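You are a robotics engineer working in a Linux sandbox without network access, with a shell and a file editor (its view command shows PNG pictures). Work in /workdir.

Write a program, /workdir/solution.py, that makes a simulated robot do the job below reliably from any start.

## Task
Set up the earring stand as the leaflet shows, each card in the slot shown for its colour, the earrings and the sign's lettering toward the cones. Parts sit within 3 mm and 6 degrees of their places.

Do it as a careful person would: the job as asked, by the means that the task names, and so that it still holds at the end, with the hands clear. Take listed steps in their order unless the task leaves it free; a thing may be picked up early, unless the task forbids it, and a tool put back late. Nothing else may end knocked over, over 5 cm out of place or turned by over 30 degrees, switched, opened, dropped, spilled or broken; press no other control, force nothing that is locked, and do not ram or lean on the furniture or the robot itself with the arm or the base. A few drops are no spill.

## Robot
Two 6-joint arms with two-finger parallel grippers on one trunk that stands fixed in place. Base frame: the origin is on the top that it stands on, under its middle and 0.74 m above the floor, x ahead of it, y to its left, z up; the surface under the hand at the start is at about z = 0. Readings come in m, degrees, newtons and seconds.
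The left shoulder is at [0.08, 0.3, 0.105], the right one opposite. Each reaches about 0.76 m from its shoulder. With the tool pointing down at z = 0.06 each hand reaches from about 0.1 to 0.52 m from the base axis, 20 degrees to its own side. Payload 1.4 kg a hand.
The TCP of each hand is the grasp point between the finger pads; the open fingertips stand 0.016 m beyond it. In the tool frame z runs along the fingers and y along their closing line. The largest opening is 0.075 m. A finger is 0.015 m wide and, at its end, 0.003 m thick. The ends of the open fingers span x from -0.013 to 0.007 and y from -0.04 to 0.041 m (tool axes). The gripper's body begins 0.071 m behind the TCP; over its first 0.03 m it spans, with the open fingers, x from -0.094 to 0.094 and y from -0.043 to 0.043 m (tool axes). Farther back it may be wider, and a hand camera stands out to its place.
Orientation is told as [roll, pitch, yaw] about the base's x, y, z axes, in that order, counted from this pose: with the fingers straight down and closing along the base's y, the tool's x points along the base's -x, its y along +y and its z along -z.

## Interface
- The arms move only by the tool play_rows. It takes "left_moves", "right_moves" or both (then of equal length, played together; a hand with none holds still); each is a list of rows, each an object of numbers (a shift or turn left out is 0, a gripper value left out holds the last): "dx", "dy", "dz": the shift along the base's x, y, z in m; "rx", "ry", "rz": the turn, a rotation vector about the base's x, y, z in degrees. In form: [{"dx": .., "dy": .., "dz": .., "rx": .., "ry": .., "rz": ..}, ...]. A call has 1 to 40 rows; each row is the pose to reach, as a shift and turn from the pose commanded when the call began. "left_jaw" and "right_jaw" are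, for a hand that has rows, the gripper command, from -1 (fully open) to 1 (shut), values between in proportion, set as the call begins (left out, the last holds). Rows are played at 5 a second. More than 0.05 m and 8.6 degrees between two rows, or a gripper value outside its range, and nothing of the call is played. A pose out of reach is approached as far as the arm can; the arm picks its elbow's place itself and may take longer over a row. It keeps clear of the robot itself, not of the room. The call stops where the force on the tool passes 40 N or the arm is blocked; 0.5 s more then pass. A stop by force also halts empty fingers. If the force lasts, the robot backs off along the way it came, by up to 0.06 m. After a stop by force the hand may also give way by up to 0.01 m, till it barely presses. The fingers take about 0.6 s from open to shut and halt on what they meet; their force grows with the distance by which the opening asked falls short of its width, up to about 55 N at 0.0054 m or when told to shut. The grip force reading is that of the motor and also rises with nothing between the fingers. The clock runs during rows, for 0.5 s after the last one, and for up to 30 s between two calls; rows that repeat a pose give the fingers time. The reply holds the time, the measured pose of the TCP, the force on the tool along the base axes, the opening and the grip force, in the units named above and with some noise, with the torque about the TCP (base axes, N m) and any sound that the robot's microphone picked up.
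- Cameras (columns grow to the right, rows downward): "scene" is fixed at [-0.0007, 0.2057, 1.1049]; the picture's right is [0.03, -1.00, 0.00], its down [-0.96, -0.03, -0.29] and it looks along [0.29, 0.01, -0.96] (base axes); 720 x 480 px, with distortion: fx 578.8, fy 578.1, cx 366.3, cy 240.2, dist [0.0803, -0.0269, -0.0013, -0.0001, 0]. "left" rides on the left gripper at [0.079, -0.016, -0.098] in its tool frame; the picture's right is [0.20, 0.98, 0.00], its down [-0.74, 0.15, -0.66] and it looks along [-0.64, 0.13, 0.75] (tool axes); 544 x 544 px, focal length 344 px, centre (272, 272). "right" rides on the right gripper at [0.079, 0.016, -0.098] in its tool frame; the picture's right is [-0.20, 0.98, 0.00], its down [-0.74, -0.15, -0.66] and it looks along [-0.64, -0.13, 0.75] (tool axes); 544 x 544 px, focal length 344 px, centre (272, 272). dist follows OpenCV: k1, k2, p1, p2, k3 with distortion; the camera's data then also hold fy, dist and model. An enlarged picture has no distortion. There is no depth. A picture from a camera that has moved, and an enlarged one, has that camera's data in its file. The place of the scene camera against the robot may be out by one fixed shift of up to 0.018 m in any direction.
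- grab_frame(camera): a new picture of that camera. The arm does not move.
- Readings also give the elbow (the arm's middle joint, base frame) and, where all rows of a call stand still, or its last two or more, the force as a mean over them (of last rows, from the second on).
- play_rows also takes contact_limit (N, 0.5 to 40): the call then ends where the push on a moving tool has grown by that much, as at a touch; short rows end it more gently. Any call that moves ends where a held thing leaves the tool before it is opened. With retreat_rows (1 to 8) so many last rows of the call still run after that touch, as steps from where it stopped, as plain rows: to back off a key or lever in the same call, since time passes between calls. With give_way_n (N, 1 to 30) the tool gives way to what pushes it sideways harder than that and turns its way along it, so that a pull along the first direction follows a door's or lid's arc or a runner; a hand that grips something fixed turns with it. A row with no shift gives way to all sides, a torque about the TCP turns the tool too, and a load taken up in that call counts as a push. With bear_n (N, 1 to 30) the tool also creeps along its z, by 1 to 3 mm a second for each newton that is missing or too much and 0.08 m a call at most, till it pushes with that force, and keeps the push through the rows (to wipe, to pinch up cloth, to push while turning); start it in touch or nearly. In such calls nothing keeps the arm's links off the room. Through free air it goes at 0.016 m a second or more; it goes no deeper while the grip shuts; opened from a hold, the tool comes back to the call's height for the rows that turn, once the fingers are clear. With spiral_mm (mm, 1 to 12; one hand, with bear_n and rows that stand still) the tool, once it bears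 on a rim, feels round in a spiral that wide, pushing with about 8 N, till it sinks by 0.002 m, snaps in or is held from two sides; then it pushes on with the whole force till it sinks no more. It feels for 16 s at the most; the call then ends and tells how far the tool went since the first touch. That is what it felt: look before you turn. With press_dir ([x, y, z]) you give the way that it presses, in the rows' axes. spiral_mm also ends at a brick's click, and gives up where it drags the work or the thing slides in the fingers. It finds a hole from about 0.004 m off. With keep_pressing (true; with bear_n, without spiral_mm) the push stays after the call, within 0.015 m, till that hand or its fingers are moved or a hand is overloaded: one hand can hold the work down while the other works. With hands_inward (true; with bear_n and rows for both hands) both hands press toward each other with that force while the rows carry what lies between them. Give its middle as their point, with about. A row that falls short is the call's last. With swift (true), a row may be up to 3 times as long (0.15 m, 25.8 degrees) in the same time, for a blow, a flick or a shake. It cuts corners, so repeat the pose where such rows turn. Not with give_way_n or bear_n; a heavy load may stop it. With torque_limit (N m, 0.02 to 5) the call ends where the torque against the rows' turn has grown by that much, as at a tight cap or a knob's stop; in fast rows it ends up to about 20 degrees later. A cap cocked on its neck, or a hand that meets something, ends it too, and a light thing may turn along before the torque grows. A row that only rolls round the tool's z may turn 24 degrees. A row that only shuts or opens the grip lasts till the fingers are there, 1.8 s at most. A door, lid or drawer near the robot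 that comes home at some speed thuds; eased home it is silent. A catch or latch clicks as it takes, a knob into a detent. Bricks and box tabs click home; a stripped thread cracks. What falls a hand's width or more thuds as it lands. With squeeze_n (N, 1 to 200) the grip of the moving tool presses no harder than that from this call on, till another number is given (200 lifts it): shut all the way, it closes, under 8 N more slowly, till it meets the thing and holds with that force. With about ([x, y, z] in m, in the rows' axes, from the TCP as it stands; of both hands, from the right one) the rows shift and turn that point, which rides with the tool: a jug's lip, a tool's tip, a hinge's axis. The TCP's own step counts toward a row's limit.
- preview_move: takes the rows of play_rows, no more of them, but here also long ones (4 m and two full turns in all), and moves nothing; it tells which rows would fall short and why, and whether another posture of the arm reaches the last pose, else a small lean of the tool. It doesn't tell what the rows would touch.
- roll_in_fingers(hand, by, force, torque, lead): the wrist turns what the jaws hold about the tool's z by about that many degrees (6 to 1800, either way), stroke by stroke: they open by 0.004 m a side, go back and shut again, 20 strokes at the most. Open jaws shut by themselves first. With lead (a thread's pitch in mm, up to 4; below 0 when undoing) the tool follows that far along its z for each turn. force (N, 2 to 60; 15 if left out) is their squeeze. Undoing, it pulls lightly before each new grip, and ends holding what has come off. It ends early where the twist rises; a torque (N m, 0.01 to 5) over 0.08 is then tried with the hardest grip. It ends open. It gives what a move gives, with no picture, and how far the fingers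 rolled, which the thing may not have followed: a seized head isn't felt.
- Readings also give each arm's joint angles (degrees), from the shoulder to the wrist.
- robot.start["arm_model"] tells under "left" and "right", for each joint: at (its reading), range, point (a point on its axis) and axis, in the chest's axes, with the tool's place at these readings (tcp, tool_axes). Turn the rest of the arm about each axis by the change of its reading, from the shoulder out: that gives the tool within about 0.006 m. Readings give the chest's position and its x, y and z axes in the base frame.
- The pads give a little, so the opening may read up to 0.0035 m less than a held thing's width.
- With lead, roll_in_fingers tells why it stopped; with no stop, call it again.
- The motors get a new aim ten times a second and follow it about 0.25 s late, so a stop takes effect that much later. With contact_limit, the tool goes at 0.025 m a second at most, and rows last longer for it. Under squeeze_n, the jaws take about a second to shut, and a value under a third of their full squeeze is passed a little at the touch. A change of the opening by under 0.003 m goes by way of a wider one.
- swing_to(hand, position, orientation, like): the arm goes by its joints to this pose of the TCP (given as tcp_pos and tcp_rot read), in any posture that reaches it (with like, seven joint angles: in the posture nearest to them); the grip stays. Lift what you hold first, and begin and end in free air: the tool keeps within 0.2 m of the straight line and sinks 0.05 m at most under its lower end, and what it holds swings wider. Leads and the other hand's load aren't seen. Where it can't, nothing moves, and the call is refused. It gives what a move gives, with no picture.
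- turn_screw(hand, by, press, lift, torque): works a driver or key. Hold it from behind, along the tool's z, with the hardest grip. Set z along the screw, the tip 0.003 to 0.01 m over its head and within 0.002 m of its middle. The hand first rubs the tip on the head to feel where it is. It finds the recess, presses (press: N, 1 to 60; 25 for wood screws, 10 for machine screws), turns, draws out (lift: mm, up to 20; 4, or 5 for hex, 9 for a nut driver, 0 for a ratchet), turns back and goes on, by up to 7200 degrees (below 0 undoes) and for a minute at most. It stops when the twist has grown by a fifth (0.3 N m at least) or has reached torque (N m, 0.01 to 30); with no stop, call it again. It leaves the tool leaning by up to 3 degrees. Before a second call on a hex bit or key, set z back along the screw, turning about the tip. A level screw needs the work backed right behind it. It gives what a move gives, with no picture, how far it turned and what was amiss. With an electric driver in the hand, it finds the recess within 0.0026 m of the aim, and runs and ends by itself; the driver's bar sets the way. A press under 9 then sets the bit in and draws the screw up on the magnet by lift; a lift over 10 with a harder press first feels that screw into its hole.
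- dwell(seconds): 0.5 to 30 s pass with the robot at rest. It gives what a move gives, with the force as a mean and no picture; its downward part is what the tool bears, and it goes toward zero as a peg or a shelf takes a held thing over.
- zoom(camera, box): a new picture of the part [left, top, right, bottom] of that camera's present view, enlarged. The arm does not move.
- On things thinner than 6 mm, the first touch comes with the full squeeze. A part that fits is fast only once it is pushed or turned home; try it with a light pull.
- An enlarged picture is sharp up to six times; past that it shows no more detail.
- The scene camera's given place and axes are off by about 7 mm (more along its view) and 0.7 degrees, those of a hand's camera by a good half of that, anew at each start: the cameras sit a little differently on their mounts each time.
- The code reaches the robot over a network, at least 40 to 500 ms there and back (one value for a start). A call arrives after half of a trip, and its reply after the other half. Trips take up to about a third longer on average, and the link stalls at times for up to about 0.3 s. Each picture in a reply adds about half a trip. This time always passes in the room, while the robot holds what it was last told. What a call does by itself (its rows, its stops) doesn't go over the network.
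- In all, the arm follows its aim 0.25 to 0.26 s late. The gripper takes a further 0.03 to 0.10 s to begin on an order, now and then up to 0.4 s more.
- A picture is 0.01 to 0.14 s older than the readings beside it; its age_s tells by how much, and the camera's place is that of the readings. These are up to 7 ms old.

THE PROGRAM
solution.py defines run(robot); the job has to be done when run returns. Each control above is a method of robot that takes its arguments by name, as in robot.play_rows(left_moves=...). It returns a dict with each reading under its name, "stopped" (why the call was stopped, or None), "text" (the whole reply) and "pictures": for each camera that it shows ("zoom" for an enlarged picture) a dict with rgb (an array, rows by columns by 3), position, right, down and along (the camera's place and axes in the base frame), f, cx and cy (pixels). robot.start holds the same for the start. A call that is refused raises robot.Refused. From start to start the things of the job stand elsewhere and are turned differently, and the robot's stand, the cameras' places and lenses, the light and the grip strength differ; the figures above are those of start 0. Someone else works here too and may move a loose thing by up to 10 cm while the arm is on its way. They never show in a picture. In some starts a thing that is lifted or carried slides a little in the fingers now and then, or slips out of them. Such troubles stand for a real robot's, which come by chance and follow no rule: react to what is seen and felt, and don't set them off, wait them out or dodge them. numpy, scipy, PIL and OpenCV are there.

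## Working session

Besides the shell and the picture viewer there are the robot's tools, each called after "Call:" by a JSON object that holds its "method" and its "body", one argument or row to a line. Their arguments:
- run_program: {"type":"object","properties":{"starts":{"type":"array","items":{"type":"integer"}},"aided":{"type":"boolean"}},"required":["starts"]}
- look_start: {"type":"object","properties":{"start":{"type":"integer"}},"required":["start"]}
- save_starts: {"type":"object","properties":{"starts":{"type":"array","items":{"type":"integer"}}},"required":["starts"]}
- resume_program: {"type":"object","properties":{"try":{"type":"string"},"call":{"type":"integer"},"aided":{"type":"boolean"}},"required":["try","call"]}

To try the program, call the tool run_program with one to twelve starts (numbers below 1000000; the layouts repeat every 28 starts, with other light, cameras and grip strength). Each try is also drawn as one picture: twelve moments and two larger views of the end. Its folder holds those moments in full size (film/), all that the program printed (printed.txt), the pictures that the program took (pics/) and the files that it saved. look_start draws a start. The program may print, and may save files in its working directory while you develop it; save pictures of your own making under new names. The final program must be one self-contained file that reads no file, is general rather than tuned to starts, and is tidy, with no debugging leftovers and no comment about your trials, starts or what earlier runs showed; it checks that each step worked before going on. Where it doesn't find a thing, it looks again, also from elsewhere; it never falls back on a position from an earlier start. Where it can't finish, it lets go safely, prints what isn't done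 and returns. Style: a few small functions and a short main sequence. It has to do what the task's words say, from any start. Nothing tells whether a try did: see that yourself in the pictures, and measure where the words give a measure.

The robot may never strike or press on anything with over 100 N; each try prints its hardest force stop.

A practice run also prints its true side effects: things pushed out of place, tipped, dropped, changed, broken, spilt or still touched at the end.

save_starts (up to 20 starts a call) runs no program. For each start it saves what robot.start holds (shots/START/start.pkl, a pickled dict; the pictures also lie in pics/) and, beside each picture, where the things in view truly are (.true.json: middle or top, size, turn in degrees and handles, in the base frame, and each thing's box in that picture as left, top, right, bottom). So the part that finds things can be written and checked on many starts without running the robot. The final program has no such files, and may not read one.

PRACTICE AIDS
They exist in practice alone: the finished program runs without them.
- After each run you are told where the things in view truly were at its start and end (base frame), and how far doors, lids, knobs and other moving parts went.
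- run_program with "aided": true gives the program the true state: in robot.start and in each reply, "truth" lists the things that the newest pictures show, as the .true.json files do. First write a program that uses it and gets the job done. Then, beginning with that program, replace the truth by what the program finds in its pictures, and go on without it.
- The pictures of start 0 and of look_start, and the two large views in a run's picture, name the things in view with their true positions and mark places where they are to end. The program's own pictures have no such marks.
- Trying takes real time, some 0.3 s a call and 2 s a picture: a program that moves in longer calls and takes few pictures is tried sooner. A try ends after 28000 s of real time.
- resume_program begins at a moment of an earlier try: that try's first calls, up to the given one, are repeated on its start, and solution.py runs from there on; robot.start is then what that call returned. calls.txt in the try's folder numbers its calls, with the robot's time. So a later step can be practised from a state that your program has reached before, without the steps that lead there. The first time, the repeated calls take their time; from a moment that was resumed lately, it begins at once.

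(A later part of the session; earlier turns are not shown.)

```bash
cd /workdir/src; cat p3_world.py p4_vision.py
```

```text
# ---------------------------------------------------------------- what is known

class Belief:
    """The small errors of all poses, with their covariance."""

    def __init__(self):
        self.x, self.cov = np.zeros(0), np.zeros((0, 0))

    def add(self, spread):
        self.x = np.r_[self.x, np.zeros(len(spread))]
        self.cov = block_diag(self.cov, np.diag(np.square(spread)))
        return slice(len(self.x) - len(spread), len(self.x))

    def fade(self, block, keep, spread):
        """Keeps a share of what is known about a block, and adds new doubt to it."""
        self.x[block] *= keep
        self.cov[block] *= keep
        self.cov[:, block] *= keep
        self.cov[block, block] += np.diag(np.square(spread))

    def root(self):
        values, vectors = np.linalg.eigh(self.cov)
        return (vectors * np.sqrt(abs(values)))[:, values > 1e-12]


class Thing:
    """Something whose pose is known, more or less, against a parent: another thing, an arm or the room."""

    def __init__(self, belief, name, shape=None):
        self.belief, self.name, self.shape = belief, name, shape
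        self.block = belief.add(np.zeros(6))
        self.parent = self.pivot = self.rest = None
        self.seen = False

    def put(self, parent, pivot, spread, rest=EYE):
        """Its pose becomes parent, pivot, an error of that spread, rest."""
        self.parent, self.pivot, self.rest, self.seen = parent, pivot, rest, False
        self.belief.fade(self.block, 0, spread * UNITS)
        return self

    def doubt(self, spread):
        self.belief.fade(self.block, 1, spread * UNITS)

    def frame(self):
        return (self.parent.pose() if self.parent else EYE) @ self.pivot

    def pose(self):
        return self.frame() @ twist(self.belief.x[self.block]) @ self.rest

    def motion(self):
        """How the thing moves in the room with each of the belief's errors."""
        M = self.parent.motion() if self.parent else np.zeros((6, len(self.belief.x)))
        M[:, self.block] += adjoint(self.frame() @ shift(*self.belief.x[self.block][:3]))
        return M


DOWN = np.diag([-1.0, 1, -1, 1])
UPPER_ARM, FOREARM, WRIST, TOOL = 0.264, 0.2523, 0.074, shift(0.044, 0, 0.1662)
JOINT_AXES = (2, 1, 1, 1, 0, 2)
JOINT_LOW, JOINT_HIGH = np.array([-148, -88, 2, -88, -88, -118]), np.array([148, 118, 175, 88, 88, 118])
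MASSES = ((1, (0, 0, 0.13), 1.3), (2, (0.13, 0, 0), 0.9), (3, (0, 0, -0.04), 0.7), (5, (0, 0, -0.07), 0.9))
USUAL_SAG, PLAY, FULL_OPENING = np.array([0, 0.1, 0.1, 0.5, 0.6, 0.3]), 0.1, 0.075
BLADE = ((15.3, -5, 6.2, 2.5), (-13, -27.1, 7.1, 7), (-51, -54.4, 8.3, 21.5))


def finger_shape(sign):
    cuts = [box((back, front), (0, sign * thick), [z]) for z, back, front, thick in BLADE]
    return Shape((BLACK, [np.vstack(cuts[:2]), np.vstack(cuts[1:])]),
                 (None, [box((-97, 10), (-sign * 4, sign * 27), (-46, -88)), box((-97, 10), (0, -sign * 42), (-55, -88))]))


def hand_spheres(side):
    """Rows of x, y, z, radius and the share of the opening by which each moves, in the tool's axes."""
    blade = ((14.5, -7, 3), (10, -11, 3.6), (5, -16, 4.2), (-1, -21, 5), (-8, -27, 6), (-16, -34, 8.5),
             (-25, -45, 12.5), (-36, -60, 17), (-48, -90, 23), (-60, -96, 25))
    fingers = [(x, sign * t / 2, z, t / 2, sign * 500) for sign in (1, -1) for z, back, t in blade
               for x in np.linspace(back + t / 2, 7 - t / 2, int((7 - back - t) / max(t, 9)) + 2)]
    body = [(x, y, -78, 15, 0) for x in np.linspace(-83, -4, 4) for y in np.linspace(-32, 32, 4)]
    camera = [(88, -16 * side, -107, 22, 0)] + [(x, -side * (x + 44) / 8, x / 9 - 121, 9, 0) for x in range(-5, 75, 13)]
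    motor = [(-80, 0, -98, 19, 0)] + [(-44, 0, z, 34, 0) for z in (-105, -135, -166)]
    return np.array(fingers + body + camera + motor) * MM


LINK_SPHERES = ((0, (-20, 0, -60), 52), (0, (0, 0, 0), 55), (1, (0, 0, 70), 40), (1, (0, 0, 125), 40),
                (1, (0, 0, 185), 42), (2, (0, 0, 0), 58), (2, (55, 0, 25), 52), (2, (110, 0, 14), 40),
                (2, (160, 0, 9), 40), (2, (210, 0, 4), 40), (3, (0, 0, 0), 48), (3, (45, 0, -45), 38), (3, (60, 0, -74), 38))


def joint_frames(side, q):
    """The frames after each of the six joints of an ideal arm, and that of its tool."""
    steps = (shift(0.06, 0.3 * side, 0.105) @ rot("z", q[..., 0]), shift(0.02) @ rot("y", q[..., 1]),
             shift(z=UPPER_ARM) @ rot("y", q[..., 2] - 103.76), shift(FOREARM) @ rot("y", q[..., 3] - 76.24),
             shift(z=-WRIST) @ rot("x", q[..., 4]), rot("z", q[..., 5]), DOWN @ TOOL)
    frames = [steps[0]]
    for step in steps[1:]:
        frames.append(frames[-1] @ step)
    return frames


def joint_angles(side, T):
    """The joint angles of an ideal arm for tool poses T; NaN where it can't reach."""
    wrist = (T @ inv(TOOL))[..., :3, 3] - [0.06, 0.3 * side, 0.105]
    heading = np.arctan2(wrist[..., 1], wrist[..., 0]) / RAD
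    M = rot("z", -heading) @ T @ DOWN
    pitch = np.arctan2(M[..., 0, 2], M[..., 2, 2])
    out = np.hypot(wrist[..., 0], wrist[..., 1]) - 0.02 + WRIST * np.sin(pitch)
    up = wrist[..., 2] + WRIST * np.cos(pitch)
    cos = (out ** 2 + up ** 2 - UPPER_ARM ** 2 - FOREARM ** 2) / (2 * UPPER_ARM * FOREARM)
    bend = np.arccos(np.where(abs(cos) <= 1, cos, np.nan))
    shoulder = (np.arctan2(out, up) - np.arctan2(FOREARM * np.sin(bend), UPPER_ARM + FOREARM * np.cos(bend))) / RAD
    elbow = bend / RAD + 13.76
    return np.stack([heading, shoulder, elbow, pitch / RAD + 180 - shoulder - elbow,
                     -np.arcsin(np.clip(M[..., 1, 2], -1, 1)) / RAD, np.arctan2(M[..., 1, 0], M[..., 1, 1]) / RAD], -1)


def joint_room(q):
    """How many degrees each posture keeps from the joints' ends."""
    return np.nan_to_num(np.minimum(q - JOINT_LOW, JOINT_HIGH - q).min(-1), nan=-99)


def weight_torques(side, q):
    frames = joint_frames(side, q)
    torques = np.zeros(q.shape)
    for link, place, mass in MASSES:
        point = (frames[link] @ np.r_[place, 1])[..., :3]
        for joint, F in enumerate(frames[:link + 1]):
            lever, axis = point - F[..., :3, 3], F[..., :3, JOINT_AXES[joint]]
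            torques[..., joint] += 9.81 * mass * (lever[..., 0] * axis[..., 1] - lever[..., 1] * axis[..., 0])
    return torques


def camera_pose(picture):
    T = shift(*picture["position"])
    T[:3, :3] = Rotation.from_matrix(np.transpose([picture[k] for k in ("right", "down", "along")])).as_matrix()
    return T


class Arm:
    """An arm as its motors read it (q), and what is known of the errors of these readings."""

    def __init__(self, belief, name, start):
        self.belief, self.name, self.side = belief, name, 1 if name == "left" else -1
        self.base = Thing(belief, name).put(None, shift(0.06, 0.3 * self.side, 0), (7, 7, 4, 0.7, 0.7, 0.7),
                                            shift(-0.06, -0.3 * self.side, 0))
        self.zero = belief.add(np.array([1, 1, 1.5, 2, 2, 2]) * RAD)
        self.sag = belief.add(np.array([0, 0.1, 0.1, 0.4, 0.4, 0.4]) * RAD)
        self.play = belief.add(np.full(6, 0.1 * RAD))
        self.wander = belief.add(np.full(6, 0.1 * RAD))
        self.fingers = [Thing(belief, "finger", finger_shape(sign)).put(self, EYE, np.zeros(6)) for sign in (1, -1)]
        self.hand = hand_spheres(self.side)
        self.q, self.slack, self.load = None, np.zeros(6), None
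        self.read(start)
        self.aim = self.reading
        self.camera = Thing(belief, name).put(self, inv(self.reading) @ camera_pose(start["pictures"][name]),
                                              (2.5, 3, 5, 0.3, 0.3, 0.3))

    def read(self, reply):
        roll, pitch, yaw = reply[self.name + "_tcp_rot"]
        self.reading = shift(*reply[self.name + "_tcp_pos"]) @ rot("z", yaw) @ rot("y", pitch) @ rot("x", roll) @ DOWN
        self.opening = reply[self.name + "_opening"]
        for sign, finger in zip((1, -1), self.fingers):
            finger.pivot = shift(y=sign * self.opening / 2)
        q = joint_angles(self.side, self.reading)
        moved = q - (q if self.q is None else self.q)
        keep = np.exp(-norm(moved) / 25)
        self.belief.fade(self.wander, keep, np.full(6, 0.1 * RAD * np.sqrt(1 - keep ** 2)))
        self.q, self.slack = q, np.clip(self.slack + moved / PLAY, -1, 1)
        self.torques, self.memo = weight_torques(self.side, q), (None, None)

    def errors(self, torques):
        """By how many degrees the joints truly lie off their readings."""
        x = self.belief.x / RAD
        return x[self.zero] + (USUAL_SAG + x[self.sag]) * torques + x[self.play] * self.slack + x[self.wander]

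    def frames(self, q=None):
        """The true frames of joints and tool at readings q, or now."""
        if q is not None:
            return list(self.base.pose() @ joint_frames(self.side, q + self.errors(weight_torques(self.side, q))))
        if self.memo[0] != self.belief.x.tobytes():
            self.memo = self.belief.x.tobytes(), self.frames(self.q)
        return self.memo[1]

    def pose(self):
        return self.frames()[-1]

    def solve(self, T):
        """The readings at which the tool truly is at poses T."""
        q = joint_angles(self.side, inv(self.base.pose()) @ T)
        return q - self.errors(weight_torques(self.side, q - self.errors(self.torques)))

    def motion(self):
        M = self.base.motion()
        turns = np.transpose([adjoint(F)[:, 3 + axis] for F, axis in zip(self.frames(), JOINT_AXES)])
        M[:, self.zero] = M[:, self.wander] = turns
        M[:, self.sag], M[:, self.play] = turns * self.torques, turns * self.slack
        return M

    def hand_points(self, opening):
        return self.hand[:, :3] + np.multiply.outer(opening, self.hand[:, 4:] * [0, 1, 0])

    def spheres(self, q=None, opening=None):
        """Middles and radii of spheres that cover the links and then the hand."""
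        frames = self.frames(q)
        middles = [apply(frames[link], np.array([place]) * MM) for link, place, _ in LINK_SPHERES]
        middles.append(apply(frames[-1], self.hand_points(self.opening if opening is None else opening)))
        return np.concatenate(middles, -2), np.r_[[radius * MM for *_, radius in LINK_SPHERES], self.hand[:, 3]]


# ---------------------------------------------------------------- seeing

Edges = namedtuple("Edges", "points pixels normals owners")
GOOD_MATCH = 0.55


class View:
    """A picture, with the camera that took it and the things that may show in it."""

    def __init__(self, picture, camera, things, arms):
        self.image, self.camera = picture["rgb"].astype(np.float32), camera
        self.f, self.centre = picture["f"], np.array([picture["cx"], picture["cy"]]) - 0.5
        self.size, self.things, self.arms = np.array(self.image.shape[1::-1]), things, arms

    def project(self, points):
        return self.f * points[..., :2] / np.maximum(points[..., 2:], 1e-3) + self.centre

    def rays(self, pixels):
        return np.c_[(pixels - self.centre) / self.f, np.ones(len(pixels))]

    def inside(self, pixels, rim=0):
        return ((pixels >= rim) & (pixels < self.size - 1 - rim)).all(-1)

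    def scene(self):
        """Each thing that has a place, with its pose in the camera's axes."""
        back = inv(self.camera.pose())
        return {thing: back @ thing.pose() for thing in self.things if thing.pivot is not None}

    def render(self, scene, pixels):
        """The depth, colour and surface normal to expect at these pixels."""
        rays, up = self.rays(pixels), self.camera.pose()[2, :3]
        depth, colour, normal = np.full(len(rays), np.inf), np.full(rays.shape, np.nan), np.zeros(rays.shape)
        for thing, T in scene.items():
            far, face = thing.shape.cast(-T[:3, 3] @ T[:3, :3], rays @ T[:3, :3])
            k = far < depth
            depth[k], colour[k] = far[k], thing.shape.colours[face[k]]
            normal[k] = thing.shape.planes[face[k], :3] @ T[:3, :3].T
        return depth, colour * (0.72 + 0.28 * normal @ up)[:, None], normal


def sample(image, pixels):
    flat = pixels.reshape(-1, pixels.shape[-2], 2).astype(np.float32)
    values = cv2.remap(image, flat, None, cv2.INTER_LINEAR, borderMode=cv2.BORDER_REPLICATE)
    return values.reshape(pixels.shape[:-1] + image.shape[2:])


def behind_arms(camera, arms, points, berth=0.003):
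    """Which points of the room an arm hides from a camera."""
    eye = camera.pose()[:3, 3]
    far = norm(points - eye, axis=1)
    hidden = np.zeros(len(points), bool)
    for arm in arms:
        middles, radii = arm.spheres()
        k = radii > (0.035 if arm is camera.parent else 0.008)
        along = (points - eye) @ (middles[k] - eye).T / far[:, None]
        aside = ((middles[k] - eye) ** 2).sum(1) - along ** 2
        hidden |= ((aside < (radii[k] + berth) ** 2) & (along > 0) & (along < far[:, None])).any(1)
    return hidden


def outline(view, scene, things, step=7):
    """Points on those edges of the things that should show in the picture."""
    points, directions, owners = [], [], []
    for index, thing in enumerate(things):
        T, edges = scene[thing], thing.shape.edges
        first, second = [((inv(T)[:3, 3] - edges[:, 0]) * edges[:, k]).sum(1) > 0 for k in (2, 3)]
        edges = edges[np.where((edges[:, 2] * edges[:, 3]).sum(1) < 0.8, first | second, first != second)]
        a, b = apply(T, edges[:, 0]), apply(T, edges[:, 1])
        counts = norm(b - a, axis=1) * view.f / np.maximum((a + b)[:, 2] / 2, 0.1) / step
        counts = (counts + np.arange(len(counts)) * 0.618 % 1).astype(int)
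        k = np.repeat(np.arange(len(counts)), counts)
        share = (np.arange(len(k)) - (np.cumsum(counts) - counts)[k] + 0.5) / counts[k]
        points.append(a[k] + share[:, None] * (b - a)[k])
        directions.append((b - a)[k])
        owners.append(np.full(len(k), index))
    P, D, owners = np.vstack(points), np.vstack(directions), np.concatenate(owners)
    normals = (D[:, :2] * P[:, 2:] - P[:, :2] * D[:, 2:])[:, ::-1] * [1, -1]
    edges = Edges(P, view.project(P), normals / (norm(normals, axis=1, keepdims=True) + 1e-12), owners)
    edges = some(edges, (P[:, 2] > 0.02) & view.inside(edges.pixels, 3))
    depth, colour, normal = [np.split(v, 2) for v in view.render(scene, astride(edges, 0.05))]
    with np.errstate(invalid="ignore"):
        shows = (abs(depth[0] - depth[1]) > MM) | ((normal[0] * normal[1]).sum(1) < 0.8)
        shows |= abs(colour[0] - colour[1]).sum(1) > 30
    edges = some(edges, shows & (abs(np.minimum(*depth) - edges.points[:, 2]) < MM))
    return some(edges, ~behind_arms(view.camera, view.arms, apply(view.camera.pose(), edges.points)))


def some(edges, which):
    return Edges(*[column[which] for column in edges])


def astride(edges, pixels):
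    return np.vstack([edges.pixels + pixels * edges.normals, edges.pixels - pixels * edges.normals])


def contrast(view, scene, edges, pixels):
    """The step in log colour to expect across each edge point."""
    a, b = np.split(np.log(view.render(scene, astride(edges, pixels))[1] + 15), 2)
    return np.nan_to_num(a - b)


def sensitivity(view, things, edges, root):
    """How each edge point moves and turns, and its edge shifts in the picture, with the belief's modes."""
    back, own = adjoint(inv(view.camera.pose())), view.camera.motion()
    motion = np.array([back @ (thing.motion() - own) @ root for thing in things])[edges.owners]
    P = edges.points
    across = np.c_[edges.normals, -(edges.normals * P[:, :2]).sum(1) / P[:, 2]] * view.f / P[:, 2:]
    return motion, np.einsum("nk,nkm->nm", np.c_[across, np.cross(P, across)], motion)


def agreement(seen, expected):
    """How well steps in log colour agree with the expected ones, from about 0 to 1."""
    size = norm(expected, axis=-1)
    sure = np.clip(size / 0.5 - 0.3, 0, 1)
    strength = np.sqrt(np.einsum("...k,...k", seen, seen))
    along = np.einsum("...nk,nk->...n", seen, (expected / (size[:, None] + 1e-9)).astype(np.float32))
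    return sure * np.maximum(along, -0.05) / (strength + 0.15 + 0.2 * size) + (1 - sure) * 0.4 * strength / (strength + 0.2)


def coarse_fit(view, scene, things, edges, root):
    """The mix of the belief's modes that lays the edges best on the picture, by annealed random search."""
    edges = some(edges, rng.permutation(len(edges.points))[:240])
    motion, slopes = sensitivity(view, things, edges, root)
    _, spread, modes = np.linalg.svd(slopes / np.sqrt(len(slopes)), full_matrices=False)
    if spread[0] < 0.8:
        return np.zeros(root.shape[1])
    count = min(9, (spread > 0.4).sum())
    spread, modes = spread[:count], modes[:count]
    motion = np.moveaxis(motion @ modes.T, -1, 0)
    moves = (motion[..., :3] + np.cross(motion[..., 3:], edges.points)).astype(np.float32)
    turns, points = motion[..., 3:].astype(np.float32), edges.points.astype(np.float32)
    width = np.clip(norm(spread) / 3, 1.5, 9)
    trials = rng.normal(size=(int(np.clip(40 * norm(spread) ** 1.5, 300, 2500)), count))
    trials[0] = 0
    while True:
        expected = contrast(view, scene, edges, width)
        image = np.log(cv2.GaussianBlur(view.image, (0, 0), 0.4 * width) + 15)
        for _ in range(2):
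            move, turn = [np.tensordot(trials.astype(np.float32), part, 1) for part in (moves, turns)]
            pixels = view.project(points + move + np.cross(turn, move) / 2)
            steps = sample(image, pixels + width * edges.normals) - sample(image, pixels - width * edges.normals)
            score = np.where(view.inside(pixels), agreement(steps, expected), 0.15).mean(1) - 0.003 * (trials ** 2).sum(1)
            best = trials[np.argsort(-score)[:30]]
            noise = rng.normal(size=(400, count)) / np.sqrt(2 + (spread / (0.7 * width)) ** 2)
            trials = np.vstack([best, best[(rng.random(400) ** 2 * 30).astype(int)] + noise])
        if width <= 1.5:
            return best[0] @ modes
        width = max(1.5, width * 0.6)


def measure(view, edges, expected, reach):
    """How far from each edge point, along its normal, the picture has such an edge, and how plainly."""
    places = np.arange(-reach - 1.5, reach + 1.6, 0.5)
    line = edges.pixels + places[:, None, None] * edges.normals
    profile = sum(sample(view.image, line + aside * edges.normals[:, ::-1] * [1, -1]) for aside in (-2, 0, 2)) / 3
    steps, places = (profile[4:] - profile[:-4]) / (profile.mean(0) + 15), places[2:-2]
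    size = norm(expected, axis=1)
    steps = np.where(size > 0.4, np.einsum("tnk,nk->tn", steps, expected) / (size + 1e-9), norm(steps, axis=2))
    peaks = np.where((steps[1:-1] >= steps[2:]) & (steps[1:-1] > steps[:-2]), steps[1:-1], 0)
    k = (peaks * np.exp(-(places[1:-1, None] / reach) ** 2)).argmax(0)
    each = np.arange(len(k))
    a, b, c = steps[k, each], steps[k + 1, each], steps[k + 2, each]
    weights = np.clip((peaks[k, each] - 0.04) / 0.2, 0, 1)
    return np.where(weights > 0, places[k + 1] + 0.25 * (c - a) / np.maximum(2 * b - a - c, 1e-6), 0), weights


def align(view, things):
    """Corrects the belief by the things' edges. Tells of each thing that should show how well it matched."""
    belief = view.camera.belief
    before, root, scene = belief.x.copy(), belief.root(), view.scene()
    edges = outline(view, scene, things)
    if len(edges.points) < 10:
        return {}
    mix = coarse_fit(view, scene, things, edges, root)
    for reach in (3, 2):
        belief.x = before + root @ mix
        scene = view.scene()
        edges = outline(view, scene, things)
        if len(edges.points) < 10:
            belief.x = before
            return {}
        expected = contrast(view, scene, edges, 1.5)
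        offsets, weights = measure(view, edges, expected, reach)
        slopes = sensitivity(view, things, edges, root)[1]
        offsets += slopes @ mix
        counts = np.bincount(edges.owners, minlength=len(things))
        trust = weights / (0.3 + (0.25 * MM * view.f / edges.points[:, 2]) ** 2) / (1 + counts[edges.owners] / 60)
        for width in (2, 1.2, 0.8, 0.6):
            weighted = slopes.T * trust / (1 + ((offsets - slopes @ mix) / width) ** 2) ** 2
            mix = np.linalg.solve(weighted @ slopes + np.eye(len(mix)), weighted @ offsets)
    plain = np.clip(norm(expected, axis=1) / 0.5, 0.2, 1)
    tolerance = np.maximum(1, 0.4 * MM * view.f / edges.points[:, 2])
    found = (weights > 0.2) & (abs(offsets - slopes @ mix) < tolerance)
    due, met = [np.bincount(edges.owners, w, len(things)) for w in (plain, plain * found)]
    match = met / (due + 1e-9)
    weighted = weighted * ((match > GOOD_MATCH) & (due >= 8))[edges.owners]
    gain = inv(weighted @ slopes + np.eye(len(mix)))
    belief.x, belief.cov = before + root @ gain @ weighted @ offsets, root @ gain @ root.T
    return {thing: match[i] for i, thing in enumerate(things) if due[i] >= 8}
```

```bash
cd /workdir/src; cat p5_plan.py p6_bench.py
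```

```text
# ---------------------------------------------------------------- planning

Grip = namedtuple("Grip", "pose width cost")
LINKS = len(LINK_SPHERES)
JOINT_REACH = np.array([0.35, 0.35, 0.3, 0.22, 0.17, 0.1]) * RAD
BERTH, FAR = 0.014, 0.04


def clearance(bench, arm, q, opening=None, load=None, skip=()):
    """For each posture, how far the arm, with a load of points in the tool's axes, keeps from everything else."""
    middles, radii = arm.spheres(q, opening)
    if load is not None:
        middles = np.concatenate([middles, apply(arm.frames(q)[-1], load)], 1)
        radii = np.r_[radii, np.zeros(load.shape[-2])]
    middles, radii = middles.astype(np.float32), radii.astype(np.float32)
    own = norm(middles[:, LINKS:, None] - middles[:, None, :6], axis=-1) - radii[LINKS:, None] - radii[:6]
    points, sizes = middles[:, 2:].reshape(-1, 3), np.tile(radii[2:], len(q))
    gaps = np.full(len(points), FAR, np.float32)
    for thing in bench.placed():
        if thing.parent is not arm and thing not in skip:
            local = np.ascontiguousarray(apply(inv(thing.pose()).astype(np.float32), points).T)
            outside = np.maximum(thing.shape.low[:, None] - local, local - thing.shape.high[:, None]).max(0)
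            near = np.flatnonzero(outside - sizes < gaps)
            if len(near):
                gaps[near] = np.minimum(gaps[near], thing.shape.distance(local[:, near].T) - sizes[near])
    if bench.other(arm) not in skip:
        others, widths = bench.other(arm).spheres()
        near = np.flatnonzero((cdist(points, others[:LINKS]).min(1) < 0.16) | (norm(points - others[LINKS:].mean(0), axis=1) < 0.25))
        gaps[near] = np.minimum(gaps[near], (cdist(points[near], others) - widths).min(1) - sizes[near])
    return np.minimum(gaps.reshape(len(q), -1).min(1), own.min((1, 2)))


def lazy_route(costs, verify, patience):
    """The cheapest chain from node 0 to node 1, where verify gives a link's true cost once it is needed."""
    verified = set()
    for _ in range(patience):
        before = dijkstra(costs, indices=0, return_predecessors=True)[1]
        if before[1] < 0:
            return None
        chain = [1]
        while chain[0]:
            chain.insert(0, before[chain[0]])
        links = [link for link in zip(chain, chain[1:]) if link not in verified]
        if not links:
            return chain
        for link in links:
            costs[link] = verify(*link)
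            verified.add(link)
    return None


def straight(a, b):
    """Postures on the way between two, a few millimetres apart."""
    return np.linspace(a, b, int(norm((b - a) * JOINT_REACH) / 0.007) + 2)


def random_postures(count):
    return rng.uniform([-110, -75, 30, -70, -75, -112], [110, 60, 165, 85, 75, 112], (count, 6))


def waypoints(arm, q, count):
    """Postures that lead away from q: straight back, straight up, and at random between these."""
    T, steps = arm.frames(q)[-1], np.array([0.02, 0.04, 0.06, 0.09])
    size = rng.uniform(0.01, 0.14, count)
    turns = twist(rng.normal(size=(count, 6)) * np.outer(size, [0.2, 0.2, 0.2, 2, 2, 2]))
    share = rng.random(count)
    loose = shift(z=size * share) @ T @ turns @ shift(z=size * (share - 1))
    return arm.solve(np.concatenate([T @ shift(z=-steps), shift(z=steps) @ T, loose]))


def find_path(bench, arm, goal):
    """Postures from the present one to the goal that keep clear of everything, and their clearances."""
    load = arm.load and apply(inv(arm.pose()) @ arm.load.pose(), arm.load.kind.filling)
    ends = np.array([arm.q, goal])
    tight = clearance(bench, arm, ends, load=load)
    if tight[1] < -0.001:
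        raise Trouble("the goal is blocked")

    def spare(q):
        gaps = clearance(bench, arm, q, load=load)
        away = cdist(q * JOINT_REACH, ends * JOINT_REACH)
        needed = np.minimum(0.7 * tight, tight - 0.001) + 0.2 * np.maximum(away - 0.07, 0)
        return gaps, gaps - np.minimum(needed.min(1), BERTH)

    def verify(i, j):
        way = straight(nodes[i], nodes[j])
        if len(way) > 12 and spare(way[2::5])[1].min() < 0:
            return np.inf
        gaps, room = spare(way)
        return np.inf if room.min() < 0 else cdist(scaled[[i]], scaled[[j]])[0, 0] * (2.5 - 1.5 * gaps.mean() / FAR) + 0.005

    for count in (30, 120):
        blend = ends[0] + rng.random((2 * count, 1)) * (ends[1] - ends[0])
        blend += rng.random((2 * count, 1)) * (random_postures(2 * count) * [0, 1, 1, 1, 1, 1] + blend * [1, 0, 0, 0, 0, 0] - blend)
        nodes = np.vstack([waypoints(arm, ends[0], count), waypoints(arm, ends[1], count), blend, random_postures(count)])
        nodes = nodes[joint_room(nodes) > 1]
        nodes = np.vstack([ends, nodes[spare(nodes)[1] > 0]])
        scaled = nodes * JOINT_REACH
        lengths = cdist(scaled, scaled)
        chain = lazy_route(lengths * (2.3 + lengths) + 0.005, verify, 12 * count)
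        if chain:
            path = np.vstack([nodes[:1]] + [straight(nodes[i], nodes[j])[1:] for i, j in zip(chain, chain[1:])])
            return path, spare(path)[0]
    raise Trouble("no free way was found")


def grips(shape, *groups):
    """All ways to hold a shape, from groups of (closing axis, width, cost, points to close on)."""
    turns = (rot("y", np.arange(0, 360, 15))[:, None] @ rot("z", [0, 180]) @ DOWN).reshape(-1, 4, 4)
    hand, found = hand_spheres(1), []
    for axes, width, cost, points in groups:
        spheres = hand[:, :3] + hand[:, 4:] * [0, (width + 3) * MM, 0]
        for point in np.array(points) * MM:
            poses = shift(*point) @ axes @ turns
            gaps = shape.distance(apply(poses, spheres).reshape(-1, 3)).reshape(len(poses), -1) - hand[:, 3]
            found += [(pose, width * MM, cost + 8 * norm(point - shape.middle)) for pose in poses[gaps.min(1) > MM]]
    return Grip(*map(np.array, zip(*found)))


def pose_costs(bench, arm, part, grip, poses, rise):
    """How awkward it is to hold the part at these poses by these grips and to raise it from there."""
    tools = poses @ grip.pose
    q = arm.solve(np.array([tools, shift(z=rise) @ tools, tools @ shift(z=-0.04)]))
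    room = np.minimum(joint_room(q), np.nan_to_num(q[..., 2]) - 22)
    costs = np.where(room[:2].min(0) > 2, np.clip(12 - room[:2].min(0), 0, None) / 4 + (room[2] < 2), np.inf)
    for which, weight in ((0, 1), (1, 0.5), (2, 0.5)):
        k = np.flatnonzero(np.isfinite(costs) & (room[which] > 0))
        if len(k):
            gaps = clearance(bench, arm, q[which, k], grip.width[k] + 0.008, skip=(part, bench.other(arm)))
            costs[k] += weight * np.clip(0.014 - gaps, 0, None) / 0.006
            costs[k[gaps < 0.0015]] += 3 if which == 2 else np.inf
    return costs


def sight_costs(arm, part, grip):
    """How badly the hand's own camera sees the part's mating points with these grips."""
    points = apply(inv(grip.pose @ arm.camera.pivot), part.kind.mates)
    slopes = points[..., :2] / np.maximum(points[..., 2:], 1e-3)
    return 1.5 * ((abs(slopes) > 0.72).any(-1) | (slopes[..., 1] > 0.25)).mean(-1)


def seat_costs(bench, arm, part, grip, seats):
    """For each grip the cost of its best way into one of the seats, and the seat and the part's pose in it."""
    best, choice = np.full(len(grip.pose), np.inf), [None] * len(grip.pose)
    for seat in seats:
        for turn, extra in part.kind.turns:
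            k = np.flatnonzero(best > extra)
            costs = extra + pose_costs(bench, arm, part, pick(grip, k), bench.plinth.pose() @ seat.pose @ turn, part.kind.rise)
            for i, cost in zip(k, costs):
                if cost < best[i]:
                    best[i], choice[i] = cost, (seat, turn)
    slant = 1 + grip.pose[:, 2, 2]
    return best + 2 * slant + sight_costs(arm, part, grip), choice


def pick(grip, which):
    return Grip(*[column[which] for column in grip])


def hands_gap(giver, held, taker, wanted, every=1):
    """The gap between a hand that holds a part and one that comes for it, for each pair of grips."""
    a = apply(held.pose, giver.hand_points(held.width + 0.008))[..., ::every, :]
    b = apply(wanted.pose, taker.hand_points(wanted.width + 0.008))[..., ::every, :]
    radii = giver.hand[::every, 3, None] + taker.hand[::every, 3]
    return np.array([(cdist(b.reshape(-1, 3), one).reshape(len(b), -1, len(one)) - radii.T).min((1, 2)) for one in a])


def meeting(bench, part, giver, held, wanted):
    """A posture in which the giver can pass the part to the other hand's grip, and its cost."""
    taker = bench.other(giver)
    if hands_gap(giver, pick(held, None), taker, pick(wanted, None))[0, 0] < 0.005:
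        return None, np.inf
    own, tools = giver.offers
    tools = tools @ inv(held.pose) @ wanted.pose
    k = np.flatnonzero(joint_room(joint_angles(taker.side, tools)) > 5)
    own, tools = own[k], tools[k]
    other, back = taker.solve(tools), taker.solve(tools @ shift(z=-0.045))
    room = np.minimum.reduce([joint_room(own), joint_room(other), joint_room(back), np.nan_to_num(other[:, 2]) - 25])
    for i in [i for i in np.argsort(-room)[:12] if room[i] > 5]:
        load = apply(inv(held.pose), part.kind.filling)
        skip = part, giver, taker
        (a, ra), (b, rb) = giver.spheres(own[i], held.width), taker.spheres(other[i], wanted.width)
        between = cdist(a, b) - ra[:, None] - rb
        gap = min(between[:LINKS].min(), between[:, :LINKS].min(), (cdist(apply(giver.frames(own[i])[-1], load), b) - rb)[:, :LINKS].min(),
                  clearance(bench, giver, own[[i]], held.width, load, skip)[0],
                  clearance(bench, taker, np.array([other[i], back[i]]), wanted.width + 0.02, None, skip).min())
        if gap > 0.02:
            return own[i], max(15 - room[i], 0) / 10 + max(0.02 - between.min(), 0) / 0.02
    return None, np.inf


Step = namedtuple("Step", "arm grip meeting")


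def plan_route(bench, part, seats):
    """The grips by which the part gets from where it is into a seat: the steps, the seat and the cost."""
    every, holder = part.kind.grips, part.parent if part.parent in bench.arms else None
    nodes, starts, ends, choices = [], [], [], []
    for arm in bench.arms:
        grip = every
        if arm is holder:
            grip = Grip(*map(np.concatenate, zip(every, pick(Grip(inv(part.pose()) @ arm.pose(), np.array(arm.width), np.array(0)), None))))
        start = np.full(len(grip.pose), np.inf)
        if arm is holder:
            start[-1] = 0
        elif not holder:
            start = pose_costs(bench, arm, part, grip, part.pose(), part.lift) + grip.cost
        end, choice = seat_costs(bench, arm, part, grip, seats)
        luck = 3 * rng.random(len(start))
        keep = np.unique(np.r_[[np.argmin(start + end)], np.argsort(start + luck)[:50],
                               np.argsort(end + grip.cost + luck)[:50], np.argsort(grip.cost + luck)[:50]])
        nodes.append(pick(grip, keep))
        starts.append(start[keep])
        ends.append(end[keep])
        choices += [choice[i] for i in keep]
    steps = [None, None] + [(arm, pick(grip, i)) for arm, grip in zip(bench.arms, nodes) for i in range(len(grip.pose))]
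    costs, split = np.full((len(steps),) * 2, np.inf), 2 + len(starts[0])
    costs[0, 2:], costs[2:, 1] = np.concatenate(starts) + 0.01, np.concatenate(ends) + 0.01
    if (costs[0] + costs[:, 1]).min() > 8:
        passing = np.where(hands_gap(bench.arms[0], nodes[0], bench.arms[1], nodes[1], 4) > 0.008, 7.0, np.inf)
        costs[2:split, split:], costs[split:, 2:split] = passing + nodes[1].cost, passing.T + nodes[0].cost
    meetings = {}

    def verify(i, j):
        if i == 0 or j == 1:
            return costs[i, j]
        meetings[i, j], extra = meeting(bench, part, steps[i][0], steps[i][1], steps[j][1])
        return costs[i, j] + extra - 1

    chain = lazy_route(costs, verify, 600)
    if not chain:
        return None, None, np.inf
    route = [Step(*steps[j], meetings.get((i, j))) for i, j in zip(chain, chain[1:-1])]
    return route, choices[chain[-2] - 2], sum(costs[link] for link in zip(chain, chain[1:]))


# ---------------------------------------------------------------- the bench

class Kind:
    """What all parts of a sort have in common."""

    def __init__(self, shape, holds, mates, depth, turns, play):
        self.filling, self.grips = shape.filling(0.014), grips(shape, *holds)
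        self.mates, self.depth, self.rise = np.array(mates) * MM, depth * MM, (depth + 5) * MM
        self.turns, self.play = turns, np.array(play)


def part_kinds():
    x, y, z = rot("z", 90), EYE, rot("x", 90)
    side_points = [(0, 48, h) for h in (152, 130, 108)] + [(0, 52, 85), (0, 52, 55), (0, 52, 25), (0, 30, 78), (0, 10, 70),
                                                           (0, -6, 76), (0, -6, 52), (0, -38, 22), (0, -54, 24), (0, 0, -8)]
    along = range(-100, 101, 20)
    card_points = [(a, 0, h) for a in (-16, 0, 16) for h in (62, 2)] + [(a, 0, h) for a in (-22, 22) for h in (57, 9)]
    leans = [(EYE, 0), (rot("x", 4), 1), (rot("x", -4), 1)]
    return {
        "side": Kind(SIDE, [(x, 6, 0, side_points)], [(0, -44, -18), (0, 44, -18)], 18, [(EYE, 0)], (0.4, 0.7, 0.3, 0.3, 1, 0.4)),
        "rail": Kind(RAIL, [(y, 22, 0, [(a, 0, h) for a in along for h in (21, 5)]),
                            (z, 26, 2, [(a, b, 13) for a in along for b in (-8, 8)])],
                     [(a, 0, 0) for a in SIDE_X], 15, [(EYE, 0), (rot("z", 180), 0)], (0.8, 0.6, 0.5, 1, 0.2, 0.3)),
        "card": Kind(CARDS["red"], [(y, 1.5, 0, card_points), (x, 48, 3, [(0, b, h) for b in (-11, 0, 11) for h in (20, 40, 58)]),
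                                    (z, 64, 4, [(0, b, 32) for b in (-12, 12)])],
                     [(-24, 0, 0), (24, 0, 0)], 12, leans, (1, 0.7, 0.5, 4, 0.4, 1)),
        "sign": Kind(SIGN, [(y, 4, 0, [(a, 0, h) for a in range(-120, 121, 20) for h in (40, 8)]),
                            (z, 48, 3, [(a, b, 24) for a in along for b in (-11, 0, 11)])],
                     [(a, 0, 0) for a in SIDE_X], 20, [(EYE, 0)], (0.8, 0.5, 0.5, 2, 0.2, 0.3)),
        "cone": Kind(CONE, [(rot("z", a), 28, 0, [(0, 0, h) for h in (10, 16, 23)]) for a in range(0, 180, 30)],
                     [(0, 0, 0)], 14, [(EYE, 0)], (1, 1, 0.3, 0.5, 0.5, 0)),
    }


FIXTURES = Shape((None, [lathe([(60, 0), (60, 60), (32, 110)]), lathe([(30, 0), (30, 1000)])]
                  + [box((15, 105), span(y, 204), (0, 14)) for y in (-300, 300)]))


class Bench:
    """The robot and the things before it."""

    def __init__(self, robot):
        self.robot, self.belief, self.things = robot, Belief(), []
        self.arms = [Arm(self.belief, name, robot.start) for name in ("left", "right")]
        for arm in self.arms:
            q = random_postures(120000)
            tools = joint_frames(arm.side, q)[-1]
            near = (abs(tools[:, :3, 3] - [0.3, 0, 0.27]) < [0.15, 0.16, 0.15]).all(1)
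            arm.offers = q[near], tools[near]
        self.overview = robot.start["pictures"]["scene"]
        self.camera = Thing(self.belief, "scene").put(None, camera_pose(self.overview), (9, 9, 13, 0.7, 0.7, 0.7))
        self.table = self.add("table", TABLE).put(None, EYE, np.zeros(6))
        self.add("fixtures", FIXTURES).put(None, EYE, np.zeros(6))
        self.plinth, self.leaflet = self.add("plinth", PLINTH), self.add("leaflet", LEAFLET)
        self.part_board, self.card_board = self.add("part board", PART_BOARD), self.add("card board", CARD_BOARD)
        kinds = part_kinds()
        self.sides, self.rails, self.cones = [[self.add(name, shape, kinds[name]) for _ in range(2)]
                                              for name, shape in (("side", SIDE), ("rail", RAIL), ("cone", CONE))]
        self.sign = self.add("sign", SIGN, kinds["sign"])
        self.cards = {colour: self.add(colour + " card", shape, kinds["card"]) for colour, shape in CARDS.items()}

    def add(self, name, shape, kind=None):
        thing = Thing(self.belief, name, shape)
        thing.kind, thing.lift = kind, 0.015
        self.things.append(thing)
        return thing

    def placed(self):
        return [thing for thing in self.things if thing.pivot is not None]

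    def other(self, arm):
        return self.arms[arm is self.arms[0]]
```

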